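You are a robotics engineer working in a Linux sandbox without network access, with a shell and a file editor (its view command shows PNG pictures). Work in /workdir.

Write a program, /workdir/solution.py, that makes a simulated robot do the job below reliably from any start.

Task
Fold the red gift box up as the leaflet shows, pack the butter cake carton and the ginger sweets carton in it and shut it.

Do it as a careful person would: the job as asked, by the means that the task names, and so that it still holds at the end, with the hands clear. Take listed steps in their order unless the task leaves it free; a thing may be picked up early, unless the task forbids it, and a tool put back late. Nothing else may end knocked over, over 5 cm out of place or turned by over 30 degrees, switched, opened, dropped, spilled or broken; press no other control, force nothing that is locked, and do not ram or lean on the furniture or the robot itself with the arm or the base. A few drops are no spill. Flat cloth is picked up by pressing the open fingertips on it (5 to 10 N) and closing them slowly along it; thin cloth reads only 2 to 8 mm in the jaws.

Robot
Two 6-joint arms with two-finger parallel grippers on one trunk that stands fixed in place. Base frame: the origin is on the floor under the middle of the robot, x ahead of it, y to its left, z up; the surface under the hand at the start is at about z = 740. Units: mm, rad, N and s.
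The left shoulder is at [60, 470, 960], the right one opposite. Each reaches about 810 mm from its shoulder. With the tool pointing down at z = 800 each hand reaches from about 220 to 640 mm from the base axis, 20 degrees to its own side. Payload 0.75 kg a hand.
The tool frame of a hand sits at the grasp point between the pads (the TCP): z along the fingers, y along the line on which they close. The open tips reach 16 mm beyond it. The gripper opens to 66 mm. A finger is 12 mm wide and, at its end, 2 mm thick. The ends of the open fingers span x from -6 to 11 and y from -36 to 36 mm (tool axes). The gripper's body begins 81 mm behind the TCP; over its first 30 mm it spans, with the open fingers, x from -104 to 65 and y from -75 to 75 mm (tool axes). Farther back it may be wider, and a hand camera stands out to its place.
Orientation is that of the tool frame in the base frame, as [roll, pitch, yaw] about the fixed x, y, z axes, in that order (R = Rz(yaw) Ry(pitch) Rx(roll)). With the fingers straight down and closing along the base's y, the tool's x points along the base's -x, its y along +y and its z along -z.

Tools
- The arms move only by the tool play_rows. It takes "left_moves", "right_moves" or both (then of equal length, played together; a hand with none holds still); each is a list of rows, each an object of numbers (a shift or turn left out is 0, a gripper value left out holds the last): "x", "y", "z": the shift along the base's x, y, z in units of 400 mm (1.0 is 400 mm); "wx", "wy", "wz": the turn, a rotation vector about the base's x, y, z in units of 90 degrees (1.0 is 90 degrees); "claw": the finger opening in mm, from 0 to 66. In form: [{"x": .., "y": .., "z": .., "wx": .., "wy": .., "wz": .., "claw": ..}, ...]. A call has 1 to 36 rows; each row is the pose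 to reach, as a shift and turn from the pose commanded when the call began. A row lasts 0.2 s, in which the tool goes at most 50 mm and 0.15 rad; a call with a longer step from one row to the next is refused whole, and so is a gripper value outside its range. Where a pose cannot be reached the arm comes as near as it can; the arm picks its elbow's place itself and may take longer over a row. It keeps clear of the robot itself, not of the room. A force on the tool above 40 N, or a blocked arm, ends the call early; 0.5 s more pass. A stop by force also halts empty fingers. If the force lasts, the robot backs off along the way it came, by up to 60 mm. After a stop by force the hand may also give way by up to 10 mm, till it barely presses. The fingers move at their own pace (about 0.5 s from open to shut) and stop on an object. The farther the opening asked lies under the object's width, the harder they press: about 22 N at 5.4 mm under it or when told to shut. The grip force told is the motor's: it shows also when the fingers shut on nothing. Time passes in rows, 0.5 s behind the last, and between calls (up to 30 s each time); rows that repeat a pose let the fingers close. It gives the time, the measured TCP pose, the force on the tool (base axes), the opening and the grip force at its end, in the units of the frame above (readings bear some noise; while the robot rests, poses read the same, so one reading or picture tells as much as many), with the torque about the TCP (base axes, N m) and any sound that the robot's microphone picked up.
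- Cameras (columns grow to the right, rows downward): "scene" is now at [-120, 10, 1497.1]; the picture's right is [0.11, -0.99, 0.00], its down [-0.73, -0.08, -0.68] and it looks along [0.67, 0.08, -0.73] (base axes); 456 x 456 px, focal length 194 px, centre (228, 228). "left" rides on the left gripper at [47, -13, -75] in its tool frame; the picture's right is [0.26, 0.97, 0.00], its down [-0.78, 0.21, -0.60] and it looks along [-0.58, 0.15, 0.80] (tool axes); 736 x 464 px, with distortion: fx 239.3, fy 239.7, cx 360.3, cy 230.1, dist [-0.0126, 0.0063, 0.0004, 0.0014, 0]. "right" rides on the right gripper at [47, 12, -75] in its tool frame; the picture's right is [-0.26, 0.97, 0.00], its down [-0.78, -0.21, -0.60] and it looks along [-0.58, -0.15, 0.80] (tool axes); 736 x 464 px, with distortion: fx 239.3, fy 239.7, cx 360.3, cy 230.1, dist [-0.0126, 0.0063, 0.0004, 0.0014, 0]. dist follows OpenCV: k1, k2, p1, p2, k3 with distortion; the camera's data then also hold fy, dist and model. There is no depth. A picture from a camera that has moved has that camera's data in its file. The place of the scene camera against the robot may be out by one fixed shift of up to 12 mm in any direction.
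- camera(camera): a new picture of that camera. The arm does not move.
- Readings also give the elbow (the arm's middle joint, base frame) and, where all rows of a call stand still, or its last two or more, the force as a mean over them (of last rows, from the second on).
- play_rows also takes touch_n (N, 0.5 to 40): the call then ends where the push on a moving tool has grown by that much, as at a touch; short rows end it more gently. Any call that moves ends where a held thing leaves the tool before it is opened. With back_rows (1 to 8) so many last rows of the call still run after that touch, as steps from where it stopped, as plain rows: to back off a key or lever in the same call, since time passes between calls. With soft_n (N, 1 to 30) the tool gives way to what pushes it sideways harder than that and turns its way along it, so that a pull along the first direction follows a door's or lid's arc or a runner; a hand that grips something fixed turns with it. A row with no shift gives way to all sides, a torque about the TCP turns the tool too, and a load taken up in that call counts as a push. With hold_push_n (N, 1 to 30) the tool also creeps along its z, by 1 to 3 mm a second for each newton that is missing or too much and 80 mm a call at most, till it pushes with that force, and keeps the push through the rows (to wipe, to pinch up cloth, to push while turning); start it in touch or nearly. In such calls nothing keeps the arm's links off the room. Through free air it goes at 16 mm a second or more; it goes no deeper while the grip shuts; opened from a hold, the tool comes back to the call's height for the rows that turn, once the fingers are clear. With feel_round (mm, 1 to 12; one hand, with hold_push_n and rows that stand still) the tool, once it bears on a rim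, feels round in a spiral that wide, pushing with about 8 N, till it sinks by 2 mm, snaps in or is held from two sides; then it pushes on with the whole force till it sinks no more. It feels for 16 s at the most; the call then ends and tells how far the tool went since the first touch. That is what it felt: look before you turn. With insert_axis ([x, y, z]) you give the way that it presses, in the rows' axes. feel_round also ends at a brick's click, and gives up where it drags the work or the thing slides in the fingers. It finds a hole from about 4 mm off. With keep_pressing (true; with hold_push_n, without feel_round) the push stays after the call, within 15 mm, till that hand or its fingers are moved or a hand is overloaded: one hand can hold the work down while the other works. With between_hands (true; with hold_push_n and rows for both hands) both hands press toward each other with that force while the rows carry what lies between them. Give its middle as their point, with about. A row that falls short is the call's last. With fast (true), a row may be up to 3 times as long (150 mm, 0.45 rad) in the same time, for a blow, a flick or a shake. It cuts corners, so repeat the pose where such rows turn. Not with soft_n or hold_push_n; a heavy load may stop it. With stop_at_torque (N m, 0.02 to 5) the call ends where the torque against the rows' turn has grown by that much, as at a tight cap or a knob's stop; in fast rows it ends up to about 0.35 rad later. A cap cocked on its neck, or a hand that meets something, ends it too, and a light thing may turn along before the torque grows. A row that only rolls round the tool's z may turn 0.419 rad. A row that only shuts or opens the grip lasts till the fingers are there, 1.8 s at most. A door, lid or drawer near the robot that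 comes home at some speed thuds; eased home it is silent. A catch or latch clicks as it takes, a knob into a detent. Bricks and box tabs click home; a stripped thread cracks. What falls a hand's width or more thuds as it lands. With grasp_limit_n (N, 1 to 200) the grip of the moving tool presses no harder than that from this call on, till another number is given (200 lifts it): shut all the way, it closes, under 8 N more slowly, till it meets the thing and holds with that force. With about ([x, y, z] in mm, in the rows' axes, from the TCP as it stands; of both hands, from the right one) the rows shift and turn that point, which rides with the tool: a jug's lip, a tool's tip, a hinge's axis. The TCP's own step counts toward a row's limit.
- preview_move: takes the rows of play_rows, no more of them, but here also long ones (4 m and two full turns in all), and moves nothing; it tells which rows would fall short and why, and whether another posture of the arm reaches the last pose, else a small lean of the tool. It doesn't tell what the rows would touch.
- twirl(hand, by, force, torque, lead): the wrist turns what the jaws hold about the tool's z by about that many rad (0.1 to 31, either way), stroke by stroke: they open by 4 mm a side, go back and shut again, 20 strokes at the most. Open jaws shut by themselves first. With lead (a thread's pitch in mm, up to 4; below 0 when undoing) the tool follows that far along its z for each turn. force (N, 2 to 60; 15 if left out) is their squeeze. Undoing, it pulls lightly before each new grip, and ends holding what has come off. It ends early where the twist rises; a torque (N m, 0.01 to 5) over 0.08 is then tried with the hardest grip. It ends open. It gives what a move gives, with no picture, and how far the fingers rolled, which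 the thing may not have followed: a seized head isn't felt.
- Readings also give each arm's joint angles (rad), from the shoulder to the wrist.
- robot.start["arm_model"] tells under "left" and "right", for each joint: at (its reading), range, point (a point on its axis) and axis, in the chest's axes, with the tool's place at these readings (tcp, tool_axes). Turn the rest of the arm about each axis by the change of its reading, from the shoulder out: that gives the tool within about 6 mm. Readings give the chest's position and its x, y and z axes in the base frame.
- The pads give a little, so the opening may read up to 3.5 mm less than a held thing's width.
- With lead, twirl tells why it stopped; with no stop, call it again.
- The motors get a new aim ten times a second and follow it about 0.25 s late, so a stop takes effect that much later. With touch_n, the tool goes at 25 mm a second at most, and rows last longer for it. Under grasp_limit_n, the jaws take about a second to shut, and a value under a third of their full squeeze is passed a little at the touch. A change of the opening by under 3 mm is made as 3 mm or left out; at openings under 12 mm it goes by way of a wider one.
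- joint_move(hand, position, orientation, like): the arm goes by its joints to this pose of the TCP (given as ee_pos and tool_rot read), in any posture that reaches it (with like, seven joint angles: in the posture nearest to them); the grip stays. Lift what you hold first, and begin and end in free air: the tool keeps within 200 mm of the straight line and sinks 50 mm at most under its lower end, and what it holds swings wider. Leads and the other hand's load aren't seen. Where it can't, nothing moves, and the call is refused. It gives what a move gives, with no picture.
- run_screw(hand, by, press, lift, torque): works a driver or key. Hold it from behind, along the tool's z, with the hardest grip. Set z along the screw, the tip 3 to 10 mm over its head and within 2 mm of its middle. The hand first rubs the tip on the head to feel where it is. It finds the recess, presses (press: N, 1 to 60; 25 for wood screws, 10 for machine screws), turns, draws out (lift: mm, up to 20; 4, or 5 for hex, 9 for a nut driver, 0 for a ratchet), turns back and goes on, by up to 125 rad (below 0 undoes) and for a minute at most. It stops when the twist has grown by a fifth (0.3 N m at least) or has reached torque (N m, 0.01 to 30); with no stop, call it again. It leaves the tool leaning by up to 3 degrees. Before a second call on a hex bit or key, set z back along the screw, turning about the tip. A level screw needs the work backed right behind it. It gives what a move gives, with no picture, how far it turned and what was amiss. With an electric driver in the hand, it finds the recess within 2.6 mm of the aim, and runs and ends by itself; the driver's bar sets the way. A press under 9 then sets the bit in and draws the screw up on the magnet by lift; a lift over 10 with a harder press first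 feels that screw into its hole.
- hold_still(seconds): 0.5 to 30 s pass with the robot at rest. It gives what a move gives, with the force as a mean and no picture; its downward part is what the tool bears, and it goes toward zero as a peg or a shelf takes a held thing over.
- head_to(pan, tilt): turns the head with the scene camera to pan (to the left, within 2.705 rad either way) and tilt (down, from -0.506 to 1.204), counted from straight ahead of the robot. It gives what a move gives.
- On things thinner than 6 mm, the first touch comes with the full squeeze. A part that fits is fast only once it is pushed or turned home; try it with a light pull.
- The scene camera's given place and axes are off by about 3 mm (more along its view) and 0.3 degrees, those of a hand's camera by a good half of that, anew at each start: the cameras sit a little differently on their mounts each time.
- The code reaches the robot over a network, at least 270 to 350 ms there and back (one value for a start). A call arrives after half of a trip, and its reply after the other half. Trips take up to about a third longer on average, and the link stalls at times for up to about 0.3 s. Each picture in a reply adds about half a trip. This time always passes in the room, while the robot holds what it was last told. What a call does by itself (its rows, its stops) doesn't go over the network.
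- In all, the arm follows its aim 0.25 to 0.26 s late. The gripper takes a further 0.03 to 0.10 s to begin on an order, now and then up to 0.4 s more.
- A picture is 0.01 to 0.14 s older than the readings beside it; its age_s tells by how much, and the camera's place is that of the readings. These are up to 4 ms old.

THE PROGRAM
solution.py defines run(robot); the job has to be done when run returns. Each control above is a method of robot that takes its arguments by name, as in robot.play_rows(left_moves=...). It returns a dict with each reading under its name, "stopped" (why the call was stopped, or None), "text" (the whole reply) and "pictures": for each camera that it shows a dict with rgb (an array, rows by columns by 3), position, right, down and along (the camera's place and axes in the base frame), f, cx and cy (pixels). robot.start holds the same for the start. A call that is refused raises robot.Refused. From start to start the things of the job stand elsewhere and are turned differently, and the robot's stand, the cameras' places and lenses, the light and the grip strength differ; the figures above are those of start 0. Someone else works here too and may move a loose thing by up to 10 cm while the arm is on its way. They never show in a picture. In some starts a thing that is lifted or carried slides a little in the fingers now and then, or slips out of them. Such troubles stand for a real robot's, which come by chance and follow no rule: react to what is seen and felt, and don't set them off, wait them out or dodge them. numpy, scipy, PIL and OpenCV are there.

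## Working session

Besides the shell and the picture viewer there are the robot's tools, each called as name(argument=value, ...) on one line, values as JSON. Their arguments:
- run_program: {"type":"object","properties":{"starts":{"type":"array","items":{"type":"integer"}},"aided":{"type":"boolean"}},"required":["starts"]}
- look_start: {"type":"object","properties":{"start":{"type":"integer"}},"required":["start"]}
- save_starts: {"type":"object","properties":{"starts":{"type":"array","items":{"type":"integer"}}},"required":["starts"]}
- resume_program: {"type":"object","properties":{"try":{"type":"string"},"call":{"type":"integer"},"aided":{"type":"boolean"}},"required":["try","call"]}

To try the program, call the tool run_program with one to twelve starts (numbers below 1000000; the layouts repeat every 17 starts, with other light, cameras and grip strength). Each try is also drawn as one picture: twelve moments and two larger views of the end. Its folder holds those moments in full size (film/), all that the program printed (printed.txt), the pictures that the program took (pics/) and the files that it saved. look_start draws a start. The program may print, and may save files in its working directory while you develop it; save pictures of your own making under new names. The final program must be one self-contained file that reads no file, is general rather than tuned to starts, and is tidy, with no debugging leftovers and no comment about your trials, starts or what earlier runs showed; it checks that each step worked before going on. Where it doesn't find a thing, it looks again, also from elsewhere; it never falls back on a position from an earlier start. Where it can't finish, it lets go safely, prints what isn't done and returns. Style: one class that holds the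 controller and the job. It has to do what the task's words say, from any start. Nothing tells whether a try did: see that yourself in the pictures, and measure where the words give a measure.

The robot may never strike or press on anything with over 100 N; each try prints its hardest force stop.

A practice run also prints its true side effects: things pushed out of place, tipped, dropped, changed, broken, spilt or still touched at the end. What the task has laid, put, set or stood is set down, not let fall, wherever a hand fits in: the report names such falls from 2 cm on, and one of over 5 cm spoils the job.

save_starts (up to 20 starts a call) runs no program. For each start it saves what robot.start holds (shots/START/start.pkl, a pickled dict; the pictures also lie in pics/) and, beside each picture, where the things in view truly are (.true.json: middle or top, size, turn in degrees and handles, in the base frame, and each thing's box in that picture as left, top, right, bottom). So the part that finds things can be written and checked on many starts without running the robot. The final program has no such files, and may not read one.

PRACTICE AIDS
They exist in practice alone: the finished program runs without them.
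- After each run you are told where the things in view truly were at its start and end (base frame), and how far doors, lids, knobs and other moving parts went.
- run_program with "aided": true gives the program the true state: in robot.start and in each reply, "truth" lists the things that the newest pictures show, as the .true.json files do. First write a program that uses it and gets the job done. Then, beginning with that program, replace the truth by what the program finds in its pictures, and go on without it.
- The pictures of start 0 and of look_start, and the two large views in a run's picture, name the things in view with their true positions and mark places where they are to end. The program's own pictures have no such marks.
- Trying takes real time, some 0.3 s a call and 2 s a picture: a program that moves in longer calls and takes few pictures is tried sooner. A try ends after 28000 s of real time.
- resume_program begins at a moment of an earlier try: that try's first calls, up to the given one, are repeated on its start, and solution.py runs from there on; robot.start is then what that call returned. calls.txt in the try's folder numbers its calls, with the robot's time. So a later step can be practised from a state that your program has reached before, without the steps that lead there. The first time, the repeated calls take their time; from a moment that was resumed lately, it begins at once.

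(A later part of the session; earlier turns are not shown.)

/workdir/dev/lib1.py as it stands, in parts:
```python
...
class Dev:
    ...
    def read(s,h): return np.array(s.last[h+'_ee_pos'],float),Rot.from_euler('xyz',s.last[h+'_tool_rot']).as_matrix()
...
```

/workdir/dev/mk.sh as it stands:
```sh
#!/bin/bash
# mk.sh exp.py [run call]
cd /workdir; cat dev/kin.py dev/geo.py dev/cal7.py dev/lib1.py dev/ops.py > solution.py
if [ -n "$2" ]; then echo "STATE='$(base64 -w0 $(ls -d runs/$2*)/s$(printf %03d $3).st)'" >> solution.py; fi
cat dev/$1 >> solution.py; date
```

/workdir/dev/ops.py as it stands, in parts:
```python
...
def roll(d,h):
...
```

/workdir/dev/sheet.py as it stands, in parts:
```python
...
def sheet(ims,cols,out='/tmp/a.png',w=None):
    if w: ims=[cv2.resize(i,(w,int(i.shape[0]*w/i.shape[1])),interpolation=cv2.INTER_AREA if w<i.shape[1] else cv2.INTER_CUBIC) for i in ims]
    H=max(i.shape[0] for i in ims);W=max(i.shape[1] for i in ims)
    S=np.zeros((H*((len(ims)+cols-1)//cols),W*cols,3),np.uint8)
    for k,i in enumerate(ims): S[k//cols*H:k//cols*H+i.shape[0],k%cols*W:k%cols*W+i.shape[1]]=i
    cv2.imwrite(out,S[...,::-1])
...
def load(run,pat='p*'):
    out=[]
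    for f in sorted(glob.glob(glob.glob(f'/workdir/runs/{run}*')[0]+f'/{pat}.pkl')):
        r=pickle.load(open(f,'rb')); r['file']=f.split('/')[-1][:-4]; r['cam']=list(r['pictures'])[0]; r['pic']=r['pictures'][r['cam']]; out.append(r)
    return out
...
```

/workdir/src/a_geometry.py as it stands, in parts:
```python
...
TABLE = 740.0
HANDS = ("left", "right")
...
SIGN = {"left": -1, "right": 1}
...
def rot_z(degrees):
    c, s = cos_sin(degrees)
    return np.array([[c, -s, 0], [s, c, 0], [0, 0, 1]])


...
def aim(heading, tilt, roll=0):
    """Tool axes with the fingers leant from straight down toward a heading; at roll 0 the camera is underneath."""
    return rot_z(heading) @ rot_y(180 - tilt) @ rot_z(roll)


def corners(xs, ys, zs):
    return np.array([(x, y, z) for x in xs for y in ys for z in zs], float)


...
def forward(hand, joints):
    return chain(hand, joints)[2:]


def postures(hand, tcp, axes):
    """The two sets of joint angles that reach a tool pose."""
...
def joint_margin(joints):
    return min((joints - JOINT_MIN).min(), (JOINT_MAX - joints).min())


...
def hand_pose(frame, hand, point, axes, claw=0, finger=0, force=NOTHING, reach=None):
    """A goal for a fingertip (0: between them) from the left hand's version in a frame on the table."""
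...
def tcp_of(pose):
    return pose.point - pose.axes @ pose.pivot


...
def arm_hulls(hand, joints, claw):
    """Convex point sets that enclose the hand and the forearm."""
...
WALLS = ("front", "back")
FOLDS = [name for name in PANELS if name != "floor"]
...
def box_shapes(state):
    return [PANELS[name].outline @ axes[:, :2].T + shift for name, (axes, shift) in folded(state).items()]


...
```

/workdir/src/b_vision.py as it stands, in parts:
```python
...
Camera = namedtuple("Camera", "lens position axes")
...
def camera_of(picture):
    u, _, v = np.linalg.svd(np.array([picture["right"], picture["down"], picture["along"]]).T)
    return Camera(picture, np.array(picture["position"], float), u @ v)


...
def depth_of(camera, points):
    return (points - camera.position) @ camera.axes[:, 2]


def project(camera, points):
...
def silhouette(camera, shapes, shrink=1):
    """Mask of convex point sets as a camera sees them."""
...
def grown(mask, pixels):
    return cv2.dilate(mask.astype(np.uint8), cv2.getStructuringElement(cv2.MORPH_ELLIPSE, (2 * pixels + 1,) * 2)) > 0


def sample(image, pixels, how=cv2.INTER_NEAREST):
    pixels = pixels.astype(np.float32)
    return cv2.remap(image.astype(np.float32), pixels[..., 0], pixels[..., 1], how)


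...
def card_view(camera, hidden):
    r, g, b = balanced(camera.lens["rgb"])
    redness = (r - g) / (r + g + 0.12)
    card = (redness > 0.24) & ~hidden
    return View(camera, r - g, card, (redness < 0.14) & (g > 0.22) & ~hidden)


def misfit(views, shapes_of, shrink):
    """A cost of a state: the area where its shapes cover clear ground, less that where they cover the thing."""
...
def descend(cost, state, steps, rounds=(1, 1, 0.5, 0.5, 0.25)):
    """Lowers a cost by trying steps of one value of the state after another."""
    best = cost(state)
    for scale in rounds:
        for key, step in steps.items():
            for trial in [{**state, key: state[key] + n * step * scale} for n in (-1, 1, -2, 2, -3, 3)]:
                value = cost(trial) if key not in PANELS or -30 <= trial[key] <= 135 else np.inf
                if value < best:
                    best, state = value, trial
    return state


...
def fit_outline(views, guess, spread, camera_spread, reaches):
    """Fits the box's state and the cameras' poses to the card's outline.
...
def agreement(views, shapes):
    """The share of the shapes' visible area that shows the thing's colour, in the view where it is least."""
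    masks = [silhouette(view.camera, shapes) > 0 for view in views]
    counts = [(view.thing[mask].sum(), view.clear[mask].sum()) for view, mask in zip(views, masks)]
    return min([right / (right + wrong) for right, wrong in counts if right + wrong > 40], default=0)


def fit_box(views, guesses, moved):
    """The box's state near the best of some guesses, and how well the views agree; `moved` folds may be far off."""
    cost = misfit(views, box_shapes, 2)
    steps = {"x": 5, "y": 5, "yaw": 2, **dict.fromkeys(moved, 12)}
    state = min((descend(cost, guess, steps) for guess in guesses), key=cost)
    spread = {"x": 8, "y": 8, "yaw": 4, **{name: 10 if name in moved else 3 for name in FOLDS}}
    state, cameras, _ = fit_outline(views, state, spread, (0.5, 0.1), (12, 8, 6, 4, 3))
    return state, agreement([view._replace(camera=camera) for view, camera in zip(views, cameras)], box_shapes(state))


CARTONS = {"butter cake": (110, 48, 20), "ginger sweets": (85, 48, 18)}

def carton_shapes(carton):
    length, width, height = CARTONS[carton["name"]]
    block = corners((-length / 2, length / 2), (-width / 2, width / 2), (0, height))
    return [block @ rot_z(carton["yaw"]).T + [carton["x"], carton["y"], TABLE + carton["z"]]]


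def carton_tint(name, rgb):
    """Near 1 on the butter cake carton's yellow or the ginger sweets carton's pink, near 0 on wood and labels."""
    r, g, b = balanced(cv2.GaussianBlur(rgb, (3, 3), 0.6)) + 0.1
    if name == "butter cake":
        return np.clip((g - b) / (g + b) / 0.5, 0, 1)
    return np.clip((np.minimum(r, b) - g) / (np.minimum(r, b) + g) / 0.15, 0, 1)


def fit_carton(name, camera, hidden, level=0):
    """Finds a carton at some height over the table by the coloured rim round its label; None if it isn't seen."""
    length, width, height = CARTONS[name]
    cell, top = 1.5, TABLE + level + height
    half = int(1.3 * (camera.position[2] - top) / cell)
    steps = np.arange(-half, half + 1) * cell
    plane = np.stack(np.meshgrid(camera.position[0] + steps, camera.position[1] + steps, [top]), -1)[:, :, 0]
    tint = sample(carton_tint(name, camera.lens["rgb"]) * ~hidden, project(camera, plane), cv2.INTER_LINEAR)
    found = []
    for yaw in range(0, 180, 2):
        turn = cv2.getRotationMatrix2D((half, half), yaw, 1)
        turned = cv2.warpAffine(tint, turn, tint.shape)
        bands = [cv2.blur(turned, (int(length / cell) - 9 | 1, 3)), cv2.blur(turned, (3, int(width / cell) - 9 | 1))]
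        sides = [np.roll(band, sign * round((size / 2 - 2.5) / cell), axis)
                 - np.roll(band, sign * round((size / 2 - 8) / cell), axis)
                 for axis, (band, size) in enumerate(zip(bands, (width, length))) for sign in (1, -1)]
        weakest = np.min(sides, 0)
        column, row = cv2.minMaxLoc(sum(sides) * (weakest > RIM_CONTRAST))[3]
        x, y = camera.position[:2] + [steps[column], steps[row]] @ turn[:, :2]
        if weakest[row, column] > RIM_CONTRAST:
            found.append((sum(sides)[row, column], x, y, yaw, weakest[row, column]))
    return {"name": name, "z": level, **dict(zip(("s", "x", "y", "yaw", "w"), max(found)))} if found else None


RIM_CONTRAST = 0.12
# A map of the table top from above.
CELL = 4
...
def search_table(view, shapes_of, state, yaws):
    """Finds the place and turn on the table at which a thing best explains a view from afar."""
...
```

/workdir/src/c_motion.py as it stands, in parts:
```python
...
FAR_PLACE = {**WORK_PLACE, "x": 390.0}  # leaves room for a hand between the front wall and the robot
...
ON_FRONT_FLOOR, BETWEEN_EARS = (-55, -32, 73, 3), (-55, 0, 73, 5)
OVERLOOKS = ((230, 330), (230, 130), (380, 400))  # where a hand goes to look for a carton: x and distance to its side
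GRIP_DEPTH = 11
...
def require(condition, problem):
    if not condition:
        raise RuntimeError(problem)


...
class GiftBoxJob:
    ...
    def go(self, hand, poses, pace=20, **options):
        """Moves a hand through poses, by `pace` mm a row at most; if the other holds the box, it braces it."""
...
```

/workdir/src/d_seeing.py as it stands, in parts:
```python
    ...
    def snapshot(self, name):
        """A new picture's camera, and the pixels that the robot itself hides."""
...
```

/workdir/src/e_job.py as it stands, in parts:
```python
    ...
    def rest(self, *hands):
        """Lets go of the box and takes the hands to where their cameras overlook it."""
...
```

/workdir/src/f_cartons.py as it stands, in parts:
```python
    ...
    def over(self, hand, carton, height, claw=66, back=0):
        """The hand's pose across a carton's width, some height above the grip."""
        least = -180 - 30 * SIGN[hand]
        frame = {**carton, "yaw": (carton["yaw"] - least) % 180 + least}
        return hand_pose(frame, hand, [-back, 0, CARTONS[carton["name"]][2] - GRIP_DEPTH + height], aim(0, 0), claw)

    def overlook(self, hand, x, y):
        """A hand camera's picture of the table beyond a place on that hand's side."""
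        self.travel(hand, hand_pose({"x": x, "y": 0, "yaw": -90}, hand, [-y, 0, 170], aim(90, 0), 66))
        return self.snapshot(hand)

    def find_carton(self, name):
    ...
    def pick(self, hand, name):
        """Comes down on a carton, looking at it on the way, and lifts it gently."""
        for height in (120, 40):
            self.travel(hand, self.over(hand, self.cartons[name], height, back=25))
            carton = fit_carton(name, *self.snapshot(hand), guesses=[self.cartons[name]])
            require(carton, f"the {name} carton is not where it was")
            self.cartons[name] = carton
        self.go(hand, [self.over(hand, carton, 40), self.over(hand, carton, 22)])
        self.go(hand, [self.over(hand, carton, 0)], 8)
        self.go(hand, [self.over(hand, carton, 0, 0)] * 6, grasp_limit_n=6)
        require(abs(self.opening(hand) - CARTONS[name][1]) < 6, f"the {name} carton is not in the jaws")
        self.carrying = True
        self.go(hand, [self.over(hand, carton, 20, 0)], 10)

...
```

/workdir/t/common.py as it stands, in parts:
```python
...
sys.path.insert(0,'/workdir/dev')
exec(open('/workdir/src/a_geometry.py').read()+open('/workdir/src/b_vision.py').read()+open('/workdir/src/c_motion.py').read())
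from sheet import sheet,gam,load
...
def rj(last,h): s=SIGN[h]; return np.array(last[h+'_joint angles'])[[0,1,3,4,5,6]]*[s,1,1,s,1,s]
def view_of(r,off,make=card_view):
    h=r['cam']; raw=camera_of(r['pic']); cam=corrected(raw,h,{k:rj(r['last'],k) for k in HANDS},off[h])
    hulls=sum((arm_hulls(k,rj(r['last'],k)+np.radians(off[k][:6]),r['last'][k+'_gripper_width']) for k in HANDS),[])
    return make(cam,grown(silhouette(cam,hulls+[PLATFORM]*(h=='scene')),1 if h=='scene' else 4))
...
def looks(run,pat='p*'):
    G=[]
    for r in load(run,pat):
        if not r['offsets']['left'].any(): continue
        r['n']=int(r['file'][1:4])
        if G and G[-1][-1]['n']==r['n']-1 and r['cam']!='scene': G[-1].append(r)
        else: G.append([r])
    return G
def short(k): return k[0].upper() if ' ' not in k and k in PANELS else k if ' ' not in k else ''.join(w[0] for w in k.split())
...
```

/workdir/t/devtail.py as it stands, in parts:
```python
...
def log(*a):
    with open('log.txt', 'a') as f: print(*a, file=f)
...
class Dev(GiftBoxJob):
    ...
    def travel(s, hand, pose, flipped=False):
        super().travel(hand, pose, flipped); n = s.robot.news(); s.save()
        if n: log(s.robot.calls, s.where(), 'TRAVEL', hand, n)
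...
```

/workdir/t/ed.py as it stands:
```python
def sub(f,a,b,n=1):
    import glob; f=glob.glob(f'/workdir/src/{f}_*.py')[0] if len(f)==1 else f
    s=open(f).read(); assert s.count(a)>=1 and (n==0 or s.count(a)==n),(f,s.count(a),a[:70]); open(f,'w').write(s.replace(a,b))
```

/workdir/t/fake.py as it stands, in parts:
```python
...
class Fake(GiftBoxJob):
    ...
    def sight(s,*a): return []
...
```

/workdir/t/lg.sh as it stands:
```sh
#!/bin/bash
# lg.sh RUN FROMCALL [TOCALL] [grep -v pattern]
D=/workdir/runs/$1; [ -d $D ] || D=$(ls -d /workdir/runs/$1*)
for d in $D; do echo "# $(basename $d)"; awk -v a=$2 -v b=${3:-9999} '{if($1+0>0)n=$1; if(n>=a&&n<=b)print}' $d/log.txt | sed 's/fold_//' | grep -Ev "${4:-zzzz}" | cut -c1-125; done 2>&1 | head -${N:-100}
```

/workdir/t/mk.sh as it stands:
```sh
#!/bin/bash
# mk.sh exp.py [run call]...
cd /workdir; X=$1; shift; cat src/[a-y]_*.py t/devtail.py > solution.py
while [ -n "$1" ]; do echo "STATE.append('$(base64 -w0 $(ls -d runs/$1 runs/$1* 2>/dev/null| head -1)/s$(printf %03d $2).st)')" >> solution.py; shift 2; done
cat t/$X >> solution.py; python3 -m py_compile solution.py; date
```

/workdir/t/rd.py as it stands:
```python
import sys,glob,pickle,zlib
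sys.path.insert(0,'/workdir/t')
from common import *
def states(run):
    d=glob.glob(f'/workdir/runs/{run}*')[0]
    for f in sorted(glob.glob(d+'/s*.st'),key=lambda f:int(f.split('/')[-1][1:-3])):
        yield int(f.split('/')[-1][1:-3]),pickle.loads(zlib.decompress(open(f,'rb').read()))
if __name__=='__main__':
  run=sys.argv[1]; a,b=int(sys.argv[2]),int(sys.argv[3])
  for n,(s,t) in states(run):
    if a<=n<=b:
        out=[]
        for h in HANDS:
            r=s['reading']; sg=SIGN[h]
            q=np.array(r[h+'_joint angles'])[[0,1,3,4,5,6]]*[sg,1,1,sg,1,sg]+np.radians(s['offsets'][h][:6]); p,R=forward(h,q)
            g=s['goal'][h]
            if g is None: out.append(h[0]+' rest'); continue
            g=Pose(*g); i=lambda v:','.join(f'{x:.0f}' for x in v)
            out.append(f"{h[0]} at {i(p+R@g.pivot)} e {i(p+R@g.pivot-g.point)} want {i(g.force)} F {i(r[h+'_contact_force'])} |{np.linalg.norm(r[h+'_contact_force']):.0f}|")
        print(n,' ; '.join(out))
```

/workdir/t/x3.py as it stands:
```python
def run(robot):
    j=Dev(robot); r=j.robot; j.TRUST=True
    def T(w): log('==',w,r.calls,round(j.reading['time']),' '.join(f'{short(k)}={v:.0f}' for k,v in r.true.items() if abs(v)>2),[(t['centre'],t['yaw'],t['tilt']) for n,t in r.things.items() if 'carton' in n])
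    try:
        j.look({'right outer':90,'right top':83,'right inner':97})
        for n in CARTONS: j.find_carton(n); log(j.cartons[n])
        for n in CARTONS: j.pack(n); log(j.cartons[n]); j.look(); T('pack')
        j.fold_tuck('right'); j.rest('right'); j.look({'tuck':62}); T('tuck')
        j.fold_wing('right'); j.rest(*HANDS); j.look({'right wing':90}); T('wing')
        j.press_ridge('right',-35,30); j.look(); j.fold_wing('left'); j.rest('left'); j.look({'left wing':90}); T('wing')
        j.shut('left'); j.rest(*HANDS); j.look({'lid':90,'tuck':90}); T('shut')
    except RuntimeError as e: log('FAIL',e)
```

```bash
cd /workdir/t; python3 - <<'E'
from ed import sub
sub('/workdir/dev/sheet.py',"glob.glob(f'/workdir/runs/{run}*')[0]","sorted(glob.glob(f'/workdir/runs/{run}*'))[0]")
sub('/workdir/t/common.py',"glob.glob(f'/workdir/runs/{run}*')[0]","sorted(glob.glob(f'/workdir/runs/{run}*'))[0]")
sub('/workdir/t/rd.py',"glob.glob(f'/workdir/runs/{run}*')[0]","sorted(glob.glob(f'/workdir/runs/{run}*'))[0]")
f='/workdir/src/b_vision.py'; s=open(f).read()
a=s.index('    found = []\n    for yaw in range(0, 180, 2)'); b=s.index('# A map of the table top')
s=s[:a]+'''    best, found = 0, None
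    for yaw in range(0, 180, 2):
        turn = cv2.getRotationMatrix2D((half, half), yaw, 1)
        turned = cv2.warpAffine(tint, turn, tint.shape)
        bands = [cv2.blur(turned, (int(length / cell) - 9 | 1, 3)), cv2.blur(turned, (3, int(width / cell) - 9 | 1))]
        sides = [np.roll(band, sign * round((size / 2 - 2.8) / cell), axis)
                 - np.roll(band, sign * round((size / 2 - 9) / cell), axis)
                 for axis, (band, size) in enumerate(zip(bands, (width, length))) for sign in (1, -1)]
        weakest = np.min([cv2.dilate(side, None) for side in sides], 0)
        _, score, _, (column, row) = cv2.minMaxLoc(sum(sides) / 4 + weakest)
        if score > best:
            x, y = camera.position[:2] + [steps[column], steps[row]] @ turn[:, :2]
            best, found = score, {"name": name, "x": x, "y": y, "z": level, "yaw": yaw, "s": score}
    return found


'''+s[b:]
s=s.replace("np.clip((g - b) / (g + b) / 0.5, 0, 1)","np.clip((1 - b / g) / 0.6, 0, 1)").replace("np.clip((np.minimum(r, b) - g) / (np.minimum(r, b) + g) / 0.15, 0, 1)","np.clip((1 - g / np.minimum(r, b)) / 0.25, 0, 1)")
open(f,'w').write(s)
E
cat > c3.py <<'E'
from common import *
from multiprocessing import Pool
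cv2.setNumThreads(1)
def one(a):
    r,off=a; cam,hid=view_of(r,off,lambda *a:a); o=[]; fl=[]
    for k in CARTONS:
        t=r['things'][k+' carton']; lv=round(t['foot_top_z'][0]-TABLE); f=fit_carton(k,cam,hid,lv); m=silhouette(cam,carton_shapes(dict(name=k,x=t['centre'][0],y=t['centre'][1],z=lv,yaw=t['yaw'])))>0
        near=np.hypot(*(cam.position-t['centre'])[:2])<1.3*(cam.position[2]-760)-50; e=f and np.hypot(f['x']-t['centre'][0],f['y']-t['centre'][1])
        if f and e<25: o.append('%s %.0f,%.0f,%.0f s%.2f'%(k[0],f['x']-t['centre'][0],f['y']-t['centre'][1],(f['yaw']-t['yaw']+90)%180-90,f.get('s',0)))
        elif near and m.sum()>1000 and hid[m].mean()<.3: o.append('%s MISS hid %.2f n%d'%(k[0],hid[m].mean(),m.sum()))
        fl.append(f.get('s',1) if f and e>=25 else 0)
    return (r['file'],o,fl)
for run in sys.argv[1:]:
    R=load(run); off=R[-1]['offsets']; R=[r for r in R if r['cam']!='scene']; t=time.time()
    with Pool(2) as p: X=p.map(one,[(r,off) for r in R]); print(run,*[f'{f}{o}' for f,o,_ in X if o],'FALSE',[max((round(x[2][i],2),x[0]) for x in X) for i in(0,1)])
E
python3 c3.py 073 071_start1 071_start14 065_start2 065_start7 066_start5 2>&1 | cut -c1-900| head
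```

```text
073 p384_left['b -7,2,0 s0.85'] p389_left['b -7,2,0 s0.85'] p394_right['g -4,3,0 s1.10'] p406_left['b -5,1,0 s1.46'] p408_left['b -4,2,0 s1.67'] FALSE [(0.17, 'p394_right'), (0.04, 'p389_left')]
071_start1 p021_left['b 1,-3,0 s1.33'] p038_right['g -1,-1,-1 s1.21'] FALSE [(0.13, 'p214_right'), (0.09, 'p026_right')]
071_start14 p021_left['b 1,-0,0 s0.49'] FALSE [(0.15, 'p053_left'), (0.12, 'p018_left')]
065_start2 p005_left['b -2,8,-2 s0.38'] p008_left['b 1,-3,2 s0.91'] p010_left['b 8,-4,-2 s0.41'] p014_left['g 1,14,-1 s0.28'] p016_left['b MISS hid 0.00 n2195', 'g 6,12,-3 s0.77'] p039_left['b -1,2,46 s0.22'] p043_left['b 2,-5,0 s0.36'] p056_left['b 1,10,0 s0.48', 'g -1,22,-1 s0.57'] p067_left['b -2,8,2 s0.65'] p072_left['b -6,20,88 s0.24'] p130_right['b 9,-5,-2 s0.90'] p141_right['b 0,19,52 s0.21'] p150_right['b 10,16,-2 s0.37'] p158_right['g 1,-7,-3 s0.96'] FALSE [(0.3, 'p016_left'), (0.43, 'p154_right')]
065_start7 p016_left['g -5,-16,0 s0.82'] p018_left['b -3,-17,0 s0.36'] p021_left['g 8,-10,0 s0.37'] p062_left['b -1,-23,2 s0.28'] p111_right['g -2,5,0 s0.37'] p126_right['g -2,-8,0 s1.53'] p128_right['g 4,-17,0 s1.06'] p142_right['g -3,-15,0 s0.88'] FALSE [(0.25, 'p014_left'), (0.24, 'p053_left')]
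066_start5 p021_left['b -5,-2,2 s0.21'] FALSE [(0.12, 'p113_right'), (0.13, 'p009_left')]
```

```bash
cd /workdir/t; cat > c5.py <<'E'
from common import *
import itertools
r=[r for r in load('073') if r['cam']=='left'][0]; raw=camera_of(r['pic']); p,R=forward('left',rj(r['last'],'left')); mp=(raw.position-p)@R; mA=R.T@raw.axes
G=np.stack(np.meshgrid(np.arange(150,700,10.),np.arange(-50,700,10.),[760.],indexing='ij'),-1)[:,:,0]
core=(G[...,0]>=310)&(G[...,0]<=500)&(G[...,1]>=180)&(G[...,1]<=470); wide=(G[...,0]>=230)&(G[...,0]<=590)&(G[...,1]>=60)&(G[...,1]<=560)
H={}
for c in(0,66):
    q=rj(r['last'],'left'); H[c]=~grown(silhouette(raw,arm_hulls('left',q,c)[:2]),4)
res=[]
for x,y,z,hd,t,c in itertools.product((230,280,330,380,430),(150,230,330,400),(190,240),(-90,0,45,75,90,105,135,180),(-20,0,20),(0,66)):
    P=hand_pose({'x':x,'y':0,'yaw':-90},'left',[-y,0,z],aim(hd,t),c); q=postures('left',tcp_of(P),P.axes)[0]
    if joint_margin(q)<.15: continue
    p,R=forward('left',q); cam=Camera(raw.lens,p+R@mp,R@mA)
    if max(h[:,0].max() for h in arm_hulls('left',q,c))>560: continue
    v=(sample(H[c],project(cam,G))>0)&(np.linalg.norm((G-cam.position)[...,:2],axis=2)<1.3*(cam.position[2]-760))&(depth_of(cam,G)>50); v=~grown(~v,5)
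    res.append((v[core].mean(),v[wide].mean(),(x,y,z,hd,t,c),v,np.degrees(q)))
for c in(0,66):
  for z in(190,240):
    S=[x for x in res if x[2][5]==c and x[2][2]==z]; seen=np.zeros_like(core)
    for i in range(3):
        b=max(S,key=lambda x:3*(x[3]|seen)[core].mean()+(x[3]|seen)[wide].mean()); seen=seen|b[3]; print(b[2],'%.2f %.2f'%(seen[core].mean(),seen[wide].mean()),b[4])
E
python3 c5.py 2>&1 | head -20
```

```text
(330, 400, 190, -90, -20, 0) 0.51 0.26 [-19.8 -23.5 138.7   9.2  46.2 154.9]
(380, 230, 190, 45, -20, 0) 0.81 0.48 [-38.2  25.8  78.3   2.3  95.7   6.7]
(430, 400, 190, 135, -20, 0) 0.94 0.65 [ -2.2  16.3  93.3 -14.6  84.5 -44. ]
(330, 230, 240, 90, 20, 0) 0.73 0.36 [-50.3  -6.9 112.8  17.3  62.1 -56.9]
(380, 330, 240, -90, 20, 0) 0.92 0.68 [-19.7  12.1  89.1  -6.7  97.7 160.5]
(430, 330, 240, 75, 20, 0) 1.00 0.91 [-22.   -4.4 110.1   2.9  54.5  -8.3]
(380, 400, 190, 0, -20, 66) 0.61 0.34 [-24.5   3.7 110.8  18.8  74.9  59. ]
(380, 330, 190, 90, -20, 66) 0.89 0.60 [-19.5  15.5  94.4  -6.5  89.  -18.3]
(430, 330, 190, -90, -20, 66) 0.96 0.78 [-25.4  -0.8 116.4  11.6  46.8 147.9]
(430, 150, 240, 180, -20, 66) 0.82 0.46 [ -33.4   17.5   81.5  -17.6   70.5 -119. ]
(430, 150, 240, 135, 0, 66) 1.00 0.70 [-40.6  27.   64.    0.   89.  -85.6]
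(280, 400, 240, 0, -20, 66) 1.00 0.91 [-33.5 -15.7 122.   16.6  85.3  53.4]
```

```bash
cd /workdir/t; sed -i 's/grown(~v,5)/grown(~v,2)/; s/(190,240),(-90,0,45,75,90,105,135,180),(-20,0,20),(0,66)/(250,),(-15,0,15,45,75,90),(-20,-10,0,10,20),(66,)/; s/for c in(0,66):$/for c in(66,):/; s/for z in(190,240)/for z in(250,)/; s/(150,230,330,400)/(150,200,250,300,350,400)/' c5.py; python3 c5.py 2>&1 | head -20
```

```text
(380, 400, 250, 0, -20, 66) 0.95 0.75 [-24.5   0.  103.3  18.2  85.5  62.7]
(280, 350, 250, 75, 0, 66) 1.00 1.00 [-28.5 -19.  120.2   0.   78.8 -13.5]
(230, 150, 250, -15, -20, 66) 1.00 1.00 [-69.1  12.9  86.4  11.7  97.   35.7]
```

```bash
cd /workdir/t; python3 - <<'E'
from ed import sub
sub('b','def fit_carton(name, camera, hidden, level=0):','def fit_carton(name, camera, hidden, level=0, least=0.45):')
sub('b','    best, found = 0, None\n    for yaw in range(0, 180, 2)','    best, found = least, None\n    for yaw in range(0, 180, 2)')
sub('c','OVERLOOKS = ((230, 330), (230, 130), (380, 400))  # where a hand goes to look for a carton: x and distance to its side','OVERLOOKS = (([-400, -10, 250], aim(0, -20)), ([-350, -110, 250], aim(75, 0)))')
f='/workdir/src/f_cartons.py'; s=open(f).read()
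a=s.index('    def overlook'); b=s.index('        self.go(hand, [self.over(hand, carton, 40)')
s=s[:a]+'''    def overlook(self, hand):
        """Pictures of the table on one hand's side, from one place after another."""
        for point, axes in OVERLOOKS:
            self.travel(hand, hand_pose(FAR_PLACE, hand, point, axes, 66))
            yield self.snapshot(hand)

    def inspect(self, hand, guess, height):
        """Looks down on the place where a carton is thought to be, and notes it if it is in sight."""
        self.travel(hand, self.over(hand, guess, height, back=25 - height / 4))
        carton = fit_carton(guess["name"], *self.snapshot(hand))
        if carton:
            self.cartons[guess["name"]] = carton
        return carton

    def find_carton(self, hand, name):
        """Searches one hand's side of the table for a carton, and stays above it."""
        if name in self.cartons and self.inspect(hand, self.cartons[name], 130):
            return True
        guesses = (fit_carton(name, *picture, least=0.2) for picture in self.overlook(hand))
        return any(self.inspect(hand, guess, 130) for guess in guesses
                   if guess and 230 < guess["x"] < 600 and 100 < -SIGN[hand] * guess["y"] < 570)

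    def pick(self, hand, name):
        """Comes down on a carton, looking at it again on the way, and lifts it gently."""
        carton = self.find_carton(hand, name) and self.inspect(hand, self.cartons[name], 40)
        require(carton, f"the {name} carton is not in sight")
'''+s[b:]
s=s.replace("        self.snapshot(hand)\n        self.packed","        log(fit_carton(name, *self.snapshot(hand), level, 0))\n        self.packed")
open(f,'w').write(s)
sub('/workdir/t/x3.py',"for n in CARTONS: j.find_carton(n); log(j.cartons[n])","for h,n in zip(HANDS,CARTONS): j.find_carton(h,n); j.rest(h); log(j.cartons[n])")
E
./mk.sh x3.py 071_start0 378 071_start14 366
```

```text
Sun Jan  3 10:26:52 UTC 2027
```

resume_program(try="071_start0", call=378, aided=true)

```text
start 0: the program ran to its end; ended at 1008 s after 148 calls; force stops 0; side effects: none; picture: runs/074_start0/film.png
truly, at the start (base frame, mm): red gift box middle [357.0, -31.0, 741.0], turned -112.0 degrees; butter cake carton middle [430.0, 350.0, 750.0], turned -140.0 degrees; red gift box inside top [361.0, -33.0, 743.0], turned -112.0 degrees; ginger sweets carton middle [431.0, -326.0, 749.0], turned 28.0 degrees; red gift box left front ear middle [319.0, 108.0, 741.0], turned to -0.0 degrees (shut 90.0, open 0.0); red gift box left outer wall middle [403.0, 85.0, 741.0], turned to -0.0 degrees (shut 90.0, open 0.0); red gift box left wall top middle [416.0, 118.0, 741.0], turned to 0.0 degrees (shut 90.0, open 0.0); red gift box left inner wall middle [428.0, 149.0, 741.0], turned to 0.0 degrees (shut 90.0, open 0.0); red gift box front wall middle [275.0, 1.0, 741.0], turned to 0.0 degrees (shut 90.0, open 0.0); red gift box right outer wall middle [311.0, -147.0, 741.0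], turned to -0.0 degrees (shut 90.0, open 0.0); red gift box right wall top middle [298.0, -180.0, 741.0], turned to 0.0 degrees (shut 90.0, open 0.0); red gift box right back ear middle [395.0, -170.0, 741.0], turned to 0.0 degrees (shut 90.0, open 0.0); red gift box right inner wall middle [285.0, -212.0, 741.0], turned to 0.0 degrees (shut 90.0, open 0.0); red gift box left back ear middle [480.0, 44.0, 741.0], turned to 0.0 degrees (shut 90.0, open 0.0); red gift box right front ear middle [234.0, -106.0, 741.0], turned to -0.0 degrees (shut 90.0, open 0.0); red gift box back wall middle [439.0, -64.0, 741.0], turned to -0.0 degrees (shut 90.0, open 0.0)
truly, at the end (base frame, mm): red gift box right wall top middle [374.0, -102.0, 804.0], turned to 93.1 degrees (shut 90.0, open 0.0); red gift box left wall top middle [364.0, 78.0, 804.0], turned to 93.4 degrees (shut 90.0, open 0.0); red gift box right outer wall middle [375.0, -106.0, 773.0], turned to 89.6 degrees (shut 90.0, open 0.0); red gift box right inner wall middle [374.0, -99.0, 773.0], turned to 86.2 degrees (shut 90.0, open 0.0); red gift box right lid wing middle [375.0, -94.0, 779.0], turned to 91.4 degrees (shut 90.0, open 0.0); red gift box left outer wall middle [364.0, 81.0, 773.0], turned to 89.6 degrees (shut 90.0, open 0.0); red gift box left inner wall middle [364.0, 74.0, 773.0], turned to 85.9 degrees (shut 90.0, open 0.0); red gift box left lid wing middle [365.0, 69.0, 779.0], turned to 92.4 degrees (shut 90.0, open 0.0); red gift box lid middle [369.0, -12.0, 802.0], turned to 91.2 degrees (shut 90.0, open 0.0); green toddler t-shirt middle [400.0, 569.0, 762.0], its own corners (two of the hem, then the upper outer ends) [[445.0, 514.0, 756.0], [414.0, 516.0, 741.0], [428.0, 573.0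, 741.0], [296.0, 516.0, 741.0]], the middle of its top edge [384.0, 604.0, 744.0], 23% lying open; red gift box front wall middle [312.0, -16.0, 773.0], turned to 89.2 degrees (shut 90.0, open 0.0); red gift box back wall middle [425.0, -9.0, 773.0], turned to 91.2 degrees (shut 90.0, open 0.0)
truly, parts that move: red gift box left front ear turns from 90 (shut) to 0 (open) degrees: -0 at the start, -0 to 90.1 on the way, 89.5 at the end; red gift box left outer wall turns from 90 (shut) to 0 (open) degrees: -0 at the start, -0 to 90.4 on the way, 89.6 at the end; red gift box left wall top turns from 90 (shut) to 0 (open) degrees: 0 at the start, 0 to 94.2 on the way, 93.4 at the end; red gift box left inner wall turns from 90 (shut) to 0 (open) degrees: 0 at the start, 0 to 85.9 on the way, 85.9 at the end; red gift box front wall turns from 90 (shut) to 0 (open) degrees: 0 at the start, 0 to 89.5 on the way, 89.2 at the end; red gift box right outer wall turns from 90 (shut) to 0 (open) degrees: -0 at the start, -0 to 90.4 on the way, 89.6 at the end; red gift box right wall top turns from 90 (shut) to 0 (open) degrees: 0 at the start, 0 to 94.2 on the way, 93.1 at the end; red gift box right back ear turns from 90 (shut) to 0 (open) degrees: 0 at the start, 0 to 90 on the way, 90 at the end
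```

```bash
cd /workdir; N=130 t/lg.sh 074 0; grep "^==" runs/074*/log.txt | cut -c100-260
```

```text
# 074_start0
381 LOOK off {'rbe': -11, 'rt': -19}
{'name': 'butter cake', 'x': np.float64(425.2224724742937), 'y': np.float64(351.104762819166), 'z': 0, 'yaw': 40, 's': 1.3987
{'name': 'ginger sweets', 'x': np.float64(428.90535996967947), 'y': np.float64(-323.3980730459803), 'z': 0, 'yaw': 30, 's': 1
398 press_ridge R -80,-16,85 e-2,-1,0 F-4,-6,6 c56 | 
399 press_ridge R -78,-16,71 e0,-1,1 F-5,-8,26 c56 | rt=94 ri=86
401 LOOK off {'rt': -12, 'ri': 12}
406 pick L -357,85,30 e-1,-1,-1 F-1,0,4 c66 | 
407 pick L -356,85,9 e0,-1,0 F0,1,4 c66 | 
408 pick L -356,83,6 e0,-2,-3 F0,1,2 c47 | 
409 pick L -356,83,28 e0,-2,-1 F2,5,-6 c47 | 
410 pack L 0,-26,87 e0,-1,-2 F-15,-6,0 c47 | 
411 pack L -1,0,27 e-1,-4,-5 F-13,-9,3 c47 | L=-7
412 pack L 1,3,13 e1,-3,-2 F-14,-9,5 c47 | L=-8
413 pack L 1,4,12 e1,-2,-3 F-4,-4,4 c54 | B=87
414 pack L -51,-23,99 e-1,2,-5 F14,6,-2 c66 | L=-2
{'name': 'butter cake', 'x': np.float64(365.966664993163), 'y': np.float64(-6.946625855896755), 'z': 3.0, 'yaw': 94, 's': 1.2
416 pack L -199,-24,130 e1,1,1 F9,6,-1 c66 | 
{'name': 'butter cake', 'x': np.float64(424.90138923356494), 'y': np.float64(351.7474519429361), 'z': 0, 'yaw': 40, 's': 1.63
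419 LOOK off {'lbe': -12, 'lt': -53, 'li': 36, 'rfe': -24, 'rbe': -15, 'ro': 15}
== pack 419 798 F=89 B=89 lfe=90 lbe=90 lo=90 lt=94 li=86 rfe=90 rbe=90 ro=90 rt=94 ri=86 x=366 y=-13 yaw=-86 [([369.0, -10.0
420 rest R -78,-18,112 e0,-3,-3 F4,8,-8 c56 | B=89
426 LOOK off {'lfe': -15, 'lbe': -16, 'lt': -69, 'lw': -12, 'rfe': -12, 'rbe': -15, 'ro': 29, 'y': -3}
427 press_ridge L -78,-15,86 e0,0,1 F-4,-4,5 c56 | 
428 press_ridge L -78,-16,68 e0,-1,-2 F-10,-5,23 c56 | 
430 LOOK off {'F': 16, 'lfe': -15, 'lbe': -17, 'lw': -16, 'rfe': 14, 'rbe': -12, 'ro': 43, 'x': -5, 'y': -4, 'yaw': 3}
435 pick R -317,30,29 e-1,-2,0 F1,0,4 c66 | 
436 pick R -317,29,7 e-1,-2,0 F0,1,4 c66 | 
437 pick R -317,29,5 e-2,-2,-2 F1,5,4 c48 | 
438 pick R -317,27,24 e-2,-5,-3 F-1,-1,-8 c48 | 
439 pack R -2,-26,85 e-2,-1,-2 F-12,-9,0 c48 | 
440 pack R 1,4,48 e1,0,-2 F-10,-10,2 c48 | L=-4
441 pack R 4,8,37 e4,2,4 F2,-1,4 c48 | L=-6
442 pack R 4,8,36 e4,2,3 F5,4,0 c54 | 
443 pack R -49,-25,99 e1,0,-3 F13,9,-3 c66 | L=-1
{'name': 'ginger sweets', 'x': np.float64(363.7932534450159), 'y': np.float64(-8.396217133129909), 'z': 23.0, 'yaw': 90, 's':
445 pack R -198,-25,127 e2,0,0 F7,10,-2 c66 | 
{'name': 'ginger sweets', 'x': np.float64(428.27098481072414), 'y': np.float64(-323.56472640072536), 'z': 0, 'yaw': 28, 's': 
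448 LOOK off {'lfe': -12, 'lbe': -15, 'rfe': -15, 'rbe': -16, 'rt': 17}
== pack 448 849 F=89 B=89 lfe=90 lbe=90 lo=90 lt=94 li=86 rfe=90 rbe=90 ro=90 rt=93 ri=86 x=367 y=-14 yaw=-86 [([367.0, -9.0,
451 tuck R -56,59,198 e-1,-1,-1 F-5,-10,5 c51 | 
452 tuck R -55,61,198 e0,1,-1 F-4,-9,5 c2 | 
453 tuck R -55,37,164 e0,-1,0 F-7,-12,6 c2 | L=2 T=116 rw=-27 x=368
454 tuck R -169,36,182 e1,0,-2 F2,10,-8 c20 | T=60 rw=-10
458 LOOK off {'lfe': -11, 'lbe': -16, 'lw': -9, 'rfe': -10, 'rbe': -16, 'rt': 16, 'ri': -9, 'x': -3}
== tuck 458 875 F=90 B=90 T=60 lfe=90 lbe=90 lo=90 lt=94 li=86 rfe=90 rbe=90 ro=90 rt=93 ri=86 rw=-10 x=368 y=-14 yaw=-86 [([
461 wing R -124,73,127 e0,0,-1 F-3,-10,5 c8 | 
462 wing R -84,12,124 e-1,-1,-3 F-5,-5,-1 c50 | rw=89
463 wing R -47,45,127 e-1,1,-1 F-7,-11,6 c18 | L=-2 rw=159
464 wing R -47,49,124 e-1,1,-4 F4,8,-1 c8 | L=4 rw=172
465 wing R -153,16,126 e0,-2,-2 F2,9,-9 c45 | L=-1 rw=92
474 LOOK off {'lfe': -11, 'lbe': -13, 'lt': -11, 'rfe': -13, 'rbe': -15}
== wing 474 904 F=90 B=90 T=59 lfe=90 lbe=90 lo=90 lt=93 li=86 rfe=90 rbe=90 ro=90 rt=93 ri=86 rw=92 x=368 y=-14 yaw=-86 [([3
478 LOOK off {'T': -16, 'lbe': -10, 'lt': -51, 'rfe': -13, 'rbe': -15, 'rt': -49, 'rw': 27}
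479 press_ridge R -78,-36,87 e0,-1,2 F-4,-7,6 c30 | 
480 press_ridge R -77,-38,71 e1,-3,1 F-4,-2,22 c30 | 
482 LOOK off {'lbe': -10, 'lt': -51, 'li': 24, 'rbe': -16, 'rt': -10, 'rw': 30}
486 wing L -124,75,128 e0,0,1 F-5,-7,5 c10 | 
487 wing L -83,16,129 e0,1,1 F-7,-5,5 c48 | L=2 lw=96
488 wing L -46,46,127 e0,0,-1 F-7,-7,5 c20 | B=91 L=-4 lw=163
489 wing L -47,49,124 e0,-2,-4 F8,9,-4 c8 | L=3 lw=172
490 wing L -155,18,127 e-1,-1,-2 F3,6,-9 c45 | L=-1 lw=92
495 LOOK off {'lfe': -12, 'li': 13, 'lw': 9, 'rbe': -15}
== wing 495 943 F=90 B=91 T=59 lfe=90 lbe=90 lo=90 lt=93 li=86 lw=92 rfe=90 rbe=90 ro=90 rt=94 ri=86 rw=92 x=368 y=-13 yaw=-8
502 shut L -15,65,191 e0,-1,-1 F-8,-10,3 c30 | 
503 shut L -16,23,170 e-1,2,-5 F6,10,-4 c30 | L=18 T=61
504 shut L -17,6,159 e-2,1,-4 F4,9,-2 c30 | L=27 T=68
505 shut R -78,-41,83 e1,-4,-2 F3,7,-10 c30 | 
506 shut R -6,68,52 e-1,-2,-3 F-8,-16,6 c0 | 
507 shut R -7,60,47 e-2,-1,-8 F8,17,-10 c0 | 
508 shut L -16,-22,136 e-1,0,-2 F6,8,-5 c37 | L=45
509 shut L -16,-27,132 e-1,1,0 F6,8,-6 c64 | L=43 T=64
510 shut L -18,-9,121 e-3,7,4 F1,-1,7 c38 | L=38 T=127
511 shut L -19,-25,93 e-4,6,0 F1,1,8 c35 | L=63 y=-11
512 shut L -18,-29,84 e-3,5,-2 F-6,-4,7 c34 | L=72 T=125
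513 shut L -16,-47,73 e-1,-1,-7 F-4,-3,8 c47 | L=91 T=88
514 shut L -14,-46,72 e1,0,-2 F-7,-3,17 c46 | 
515 shut R -149,59,115 e1,-1,-5 F4,13,-8 c0 | 
516 shut L -16,-48,131 e-1,-1,-3 F5,5,-8 c48 | 
526 LOOK off {'lbe': -10, 'lt': -23, 'rfe': -11, 'rbe': -12, 'ri': 12, 'rw': -24}
== shut 526 1006 F=89 B=91 L=91 T=88 lfe=90 lbe=90 lo=90 lt=93 li=86 lw=92 rfe=90 rbe=90 ro=90 rt=93 ri=86 rw=91 x=369 y=-12 
13 yaw=-86 [([369.0, -10.0, 753.0], -87.0, 0), ([431.0, -326.0, 749.0], 28.0, 0)]
14 yaw=-86 [([367.0, -9.0, 753.0], -85.0, 0), ([367.0, -12.0, 772.0], 89.0, 0)]
10 x=368 y=-14 yaw=-86 [([368.0, -10.0, 753.0], -85.0, 0), ([369.0, -12.0, 772.0], 90.0, 0)]
2 x=368 y=-14 yaw=-86 [([367.0, -10.0, 753.0], -85.0, 0), ([368.0, -12.0, 772.0], 90.0, 0)]
6 rw=92 x=368 y=-13 yaw=-86 [([367.0, -9.0, 753.0], -85.0, 0), ([368.0, -11.0, 772.0], 90.0, 0)]
3 ri=86 rw=91 x=369 y=-12 yaw=-87 [([368.0, -9.0, 753.0], -86.0, 0), ([369.0, -11.0, 772.0], 89.0, 0)]
```

```bash
cd /workdir; cd t; python3 - <<'E'
from ed import sub
sub('g','aim(0, 90, lid + angle - 180)','axes @ aim(-12, 90, 90)')
sub('f','level + 3','level + 1',0)
E
cat > l1.py <<'E'
from common import *
def lookset(run):
    d=sorted(glob.glob(f'/workdir/runs/{run}*'))[0]
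    for g in looks(run):
        f=d+'/l%03d.pkl'%g[0]['n']
        if os.path.exists(f): yield g,*pickle.load(open(f,'rb'))
def views_of(g,box):
    n=sum(np.hypot(t['centre'][0]-box['x'],t['centre'][1]-box['y'])<50 for k,t in g[0]['things'].items() if 'carton' in k)
    load=[corners((-62,62),(-28,36),(3,6+20*n))@rot_z(box['yaw']).T+[box['x'],box['y'],TABLE]]
    return [view_of(r,r['offsets'],lambda c,h:card_view(c,h|(silhouette(c,load)>0) if n else h)) for r in g]
if __name__=='__main__':
  for run in sys.argv[1:]:
    for g,box,ex in lookset(run):
        V=views_of(g,box); T=g[-1]['true']; s,cams,_=fit_outline(V,{k:float(T[k]) for k in box},{'x':8,'y':8,'yaw':4},(.5,.1),(12,8,6,4,3))
        print(g[0]['n'],''.join(r['cam'][0] for r in g),*['%.0f'%(100*agreement([v._replace(camera=c)],box_shapes(s))) for v,c in zip(V,cams)],end=' | ')
    print()
E
python3 l1.py 071_start0 074 071_start14 2>&1 | head
```

```text
43 sl 97 98 | 49 sl 98 99 | 52 sl 98 99 | 56 s 98 | 63 s 99 | 69 s 99 | 75 s 99 | 82 slr 98 99 99 | 87 sl 98 99 | 91 sl 99 99 | 100 sl 98 99 | 126 slr 98 99 98 | 131 sl 97 99 | 137 sl 96 99 | 140 sl 97 99 | 149 sl 97 99 | 172 slr 97 99 99 | 177 sl 97 99 | 181 sl 97 98 | 194 sl 97 99 | 198 sl 98 99 | 201 sl 98 98 | 212 sl 97 98 | 219 sr 98 99 | 223 sr 97 99 | 234 sr 97 98 | 238 sr 98 99 | 241 sr 98 99 | 254 sr 98 99 | 258 sr 98 99 | 261 sr 97 99 | 270 sr 97 98 | 277 sr 97 98 | 284 sl 96 99 | 290 sl 96 99 | 293 sl 96 99 | 302 sl 96 98 | 309 sl 96 97 | 314 slr 97 97 98 | 318 sl 97 97 | 322 sl 96 94 | 345 slr 97 96 96 | 351 sr 97 96 | 355 sr 97 96 | 379 slr 97 96 98 | 
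379 slr 97 96 98 | 396 sl 97 96 | 400 sl 97 96 | 418 sl 96 95 | 425 sr 96 96 | 429 sr 96 97 | 447 sr 95 97 | 457 sr 95 96 | 472 slr 95 95 97 | 477 sl 95 94 | 481 sl 95 95 | 494 sl 94 96 | 524 slr 93 95 98 | 
43 sl 98 99 | 49 sl 98 99 | 52 sl 99 99 | 56 s 99 | 63 s 99 | 69 s 100 | 76 slr 99 100 99 | 81 sl 99 99 | 85 sl 99 99 | 94 sl 99 99 | 120 slr 99 99 98 | 125 sl 98 99 | 131 sl 98 99 | 134 sl 98 99 | 143 sl 98 99 | 166 slr 99 99 99 | 171 sl 98 99 | 175 sl 98 99 | 188 sl 98 99 | 192 sl 98 99 | 195 sl 99 99 | 206 sl 99 98 | 213 sr 99 98 | 217 sr 99 99 | 228 sr 99 98 | 232 sr 99 99 | 235 sr 99 99 | 248 sr 99 99 | 252 sr 99 99 | 255 sr 99 99 | 264 sr 99 98 | 271 sr 98 96 | 278 sl 98 99 | 282 sl 99 99 | 291 sl 98 98 | 298 sl 98 97 | 303 slr 98 97 97 | 307 sl 98 97 | 311 sl 98 95 | 334 slr 99 97 96 | 339 sr 98 95 | 343 sr 99 96 | 367 slr 99 97 97 | 
```

```bash
cd /workdir/t; python3 - <<'E'
from ed import sub
f='/workdir/src/b_vision.py'; s=open(f).read()
a=s.index('def fit_box'); b=s.index('CARTONS = ')
s=s[:a]+'''def fit_box(views, guesses, folds):
    """The box's place and some of its folds, and how well the views agree; a later guess has to be clearly better."""
    cost, state = misfit(views, box_shapes, 2), None
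    for guess in guesses:
        elsewhere = search_table(views[0], box_shapes, guess, guess["yaw"] + np.arange(-48, 49, 8))
        trial = descend(cost, min(guess, elsewhere, key=cost), {"x": 5, "y": 5, "yaw": 2, **dict.fromkeys(folds, 12)})
        COSTS.append(cost(trial))
        if state is None or cost(trial) < cost(state) - 30:
            state = trial
    spread = {"x": 8, "y": 8, "yaw": 4, **{name: 10 if name in folds else 3 for name in FOLDS}}
    state, cameras, _ = fit_outline(views, state, spread, (0.5, 0.1), (12, 8, 6, 4, 3))
    fit = agreement([view._replace(camera=camera) for view, camera in zip(views, cameras)], box_shapes(state))
    return {key: state[key] for key in ("x", "y", "yaw", *folds)}, fit


COSTS = []
'''+s[b:]
s=s.replace("if value < best:\n                    best, state","if value < best - 3:\n                    best, state")
open(f,'w').write(s)
E
cat > l2.py <<'E'
from l1 import *
import common
for run in sys.argv[1:]:
    L=list(lookset(run))
    for i,(g,box,ex) in enumerate(L):
        ex={k:v for k,v in dict(ex).items()}
        if not ex or not i: continue
        o=[]
        for gg in(g,L[i-1][0]):
            V=views_of(gg,box); T=gg[-1]['true']; F=[k for k in ex if 'top' not in k]+[w for w in WALLS if w not in ex and box['right outer']<80]; common.COSTS.clear(); t=time.time()
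            s,fit=fit_box(V,[{**box,**ex},box],F); c=common.COSTS
            o.append(''.join(r['cam'][0] for r in gg)+' d%.0f '%(c[1]-c[0])+' '.join('%s %.0f/%.0f'%(short(k),s[k],T[k]) for k in s if k in ex or abs(s[k]-T[k])>4.5))
        print(g[0]['n'],'   || before: '.join(o),'%.1fs'%(time.time()-t))
E
python3 l2.py 071_start0 074 071_start14 2>&1 | head -60
```

```text
100 sl d-7 lbe 30/29   || before: sl d1 lbe 1/0 0.5s
126 slr d98 B 69/70 lbe 5/4   || before: sl d-834 B 0/0 lbe 30/29 0.5s
149 sl d0 lfe 32/32   || before: sl d-2 lfe 0/1 0.5s
172 slr d68 F 75/74 lfe 4/4   || before: sl d-27 F -1/0 lfe 32/32 0.6s
194 sl d-3 lfe 88/90 F 75/75   || before: sl d-98 lfe 4/4 F 75/74 0.5s
212 sl d-36 lbe 90/86 B 69/70   || before: sl d-62 lbe 4/4 B 61/62 0.5s
234 sr d-12 rbe 83/84 B 70/71   || before: sr d-48 rbe -1/-1 B 70/70 0.5s
254 sr d9 rfe 88/90 F 75/75   || before: sr d-96 rfe -2/-1 F 75/74 0.5s
270 sr d7 ri 26/25   || before: sr d-2 ri 1/-0 0.5s
277 sr d-86 ro 40/42 ri 34/26   || before: sr d-66 ro -0/-0 ri 26/25 0.6s
302 sl d13 li 28/26   || before: sl d-16 li 4/0 0.6s
309 sl d-37 lo 41/42 li 32/27   || before: sl d-140 lo -1/-0 li 28/26 0.5s
322 sl d-10 F 89/88 B 85/86   || before: sl d26 F 75/74 B 62/63 0.5s
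345 slr d-5 lo 87/90 li 112/99   || before: sl d-142 lo 40/42 li 29/27 0.6s
379 slr d-8 ro 88/90 ri 108/98   || before: sr d-110 ro 39/41 ri 28/26 F 132/91 0.5s
457 sr d2 T 64/60   || before: sr d6 T -1/-0 0.5s
472 slr d-5 rw 91/92   || before: sr d18 rw -11/-10 0.4s
494 sl d0 lw 102/92   || before: sl d0 lw 2/0 0.4s
524 slr d0 L 87/91 T 83/88   || before: sl d3 L 3/-1 T 60/59 0.4s
94 sl d7 lbe 28/27   || before: sl d-1 lbe -0/0 0.5s
120 slr d174 B 70/70 lbe 4/4   || before: sl d-197 B -0/-0 lbe 28/27 0.5s
143 sl d4 lfe 29/30   || before: sl d2 lfe -1/1 0.5s
166 slr d9 F 75/75 lfe 3/4   || before: sl d-12 F 0/0 lfe 29/30 0.5s
188 sl d-16 lfe 88/90 F 75/75   || before: sl d-98 lfe 4/4 F 75/75 0.6s
206 sl d4 lbe 91/86 B 69/70   || before: sl d-37 lbe 4/3 B 61/62 0.5s
228 sr d-17 rbe 84/84 B 70/71   || before: sr d-75 rbe -1/-1 B 70/70 0.5s
248 sr d1 rfe 88/90 F 75/75   || before: sr d-130 rfe -2/-1 F 74/74 0.5s
264 sr d25 ri 26/25   || before: sr d3 ri 4/-0 0.5s
271 sr d1 ro 41/42 ri 28/27   || before: sr d-76 ro -1/-0 ri 26/25 0.6s
291 sl d6 li 26/25   || before: sl d-16 li 3/0 0.6s
298 sl d940 lo 41/42 li 27/27   || before: sl d-130 lo -1/0 li 26/25 0.5s
311 sl d32 F 84/84 B 84/85   || before: sl d10 F 75/75 B 63/64 0.5s
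334 slr d26 lo 87/90 li 97/98   || before: sl d-226 lo 39/41 li 31/27 0.6s
367 slr d13 ro 87/90 ri 97/95   || before: sr d-281 ro 39/41 ri 29/27 0.5s
```

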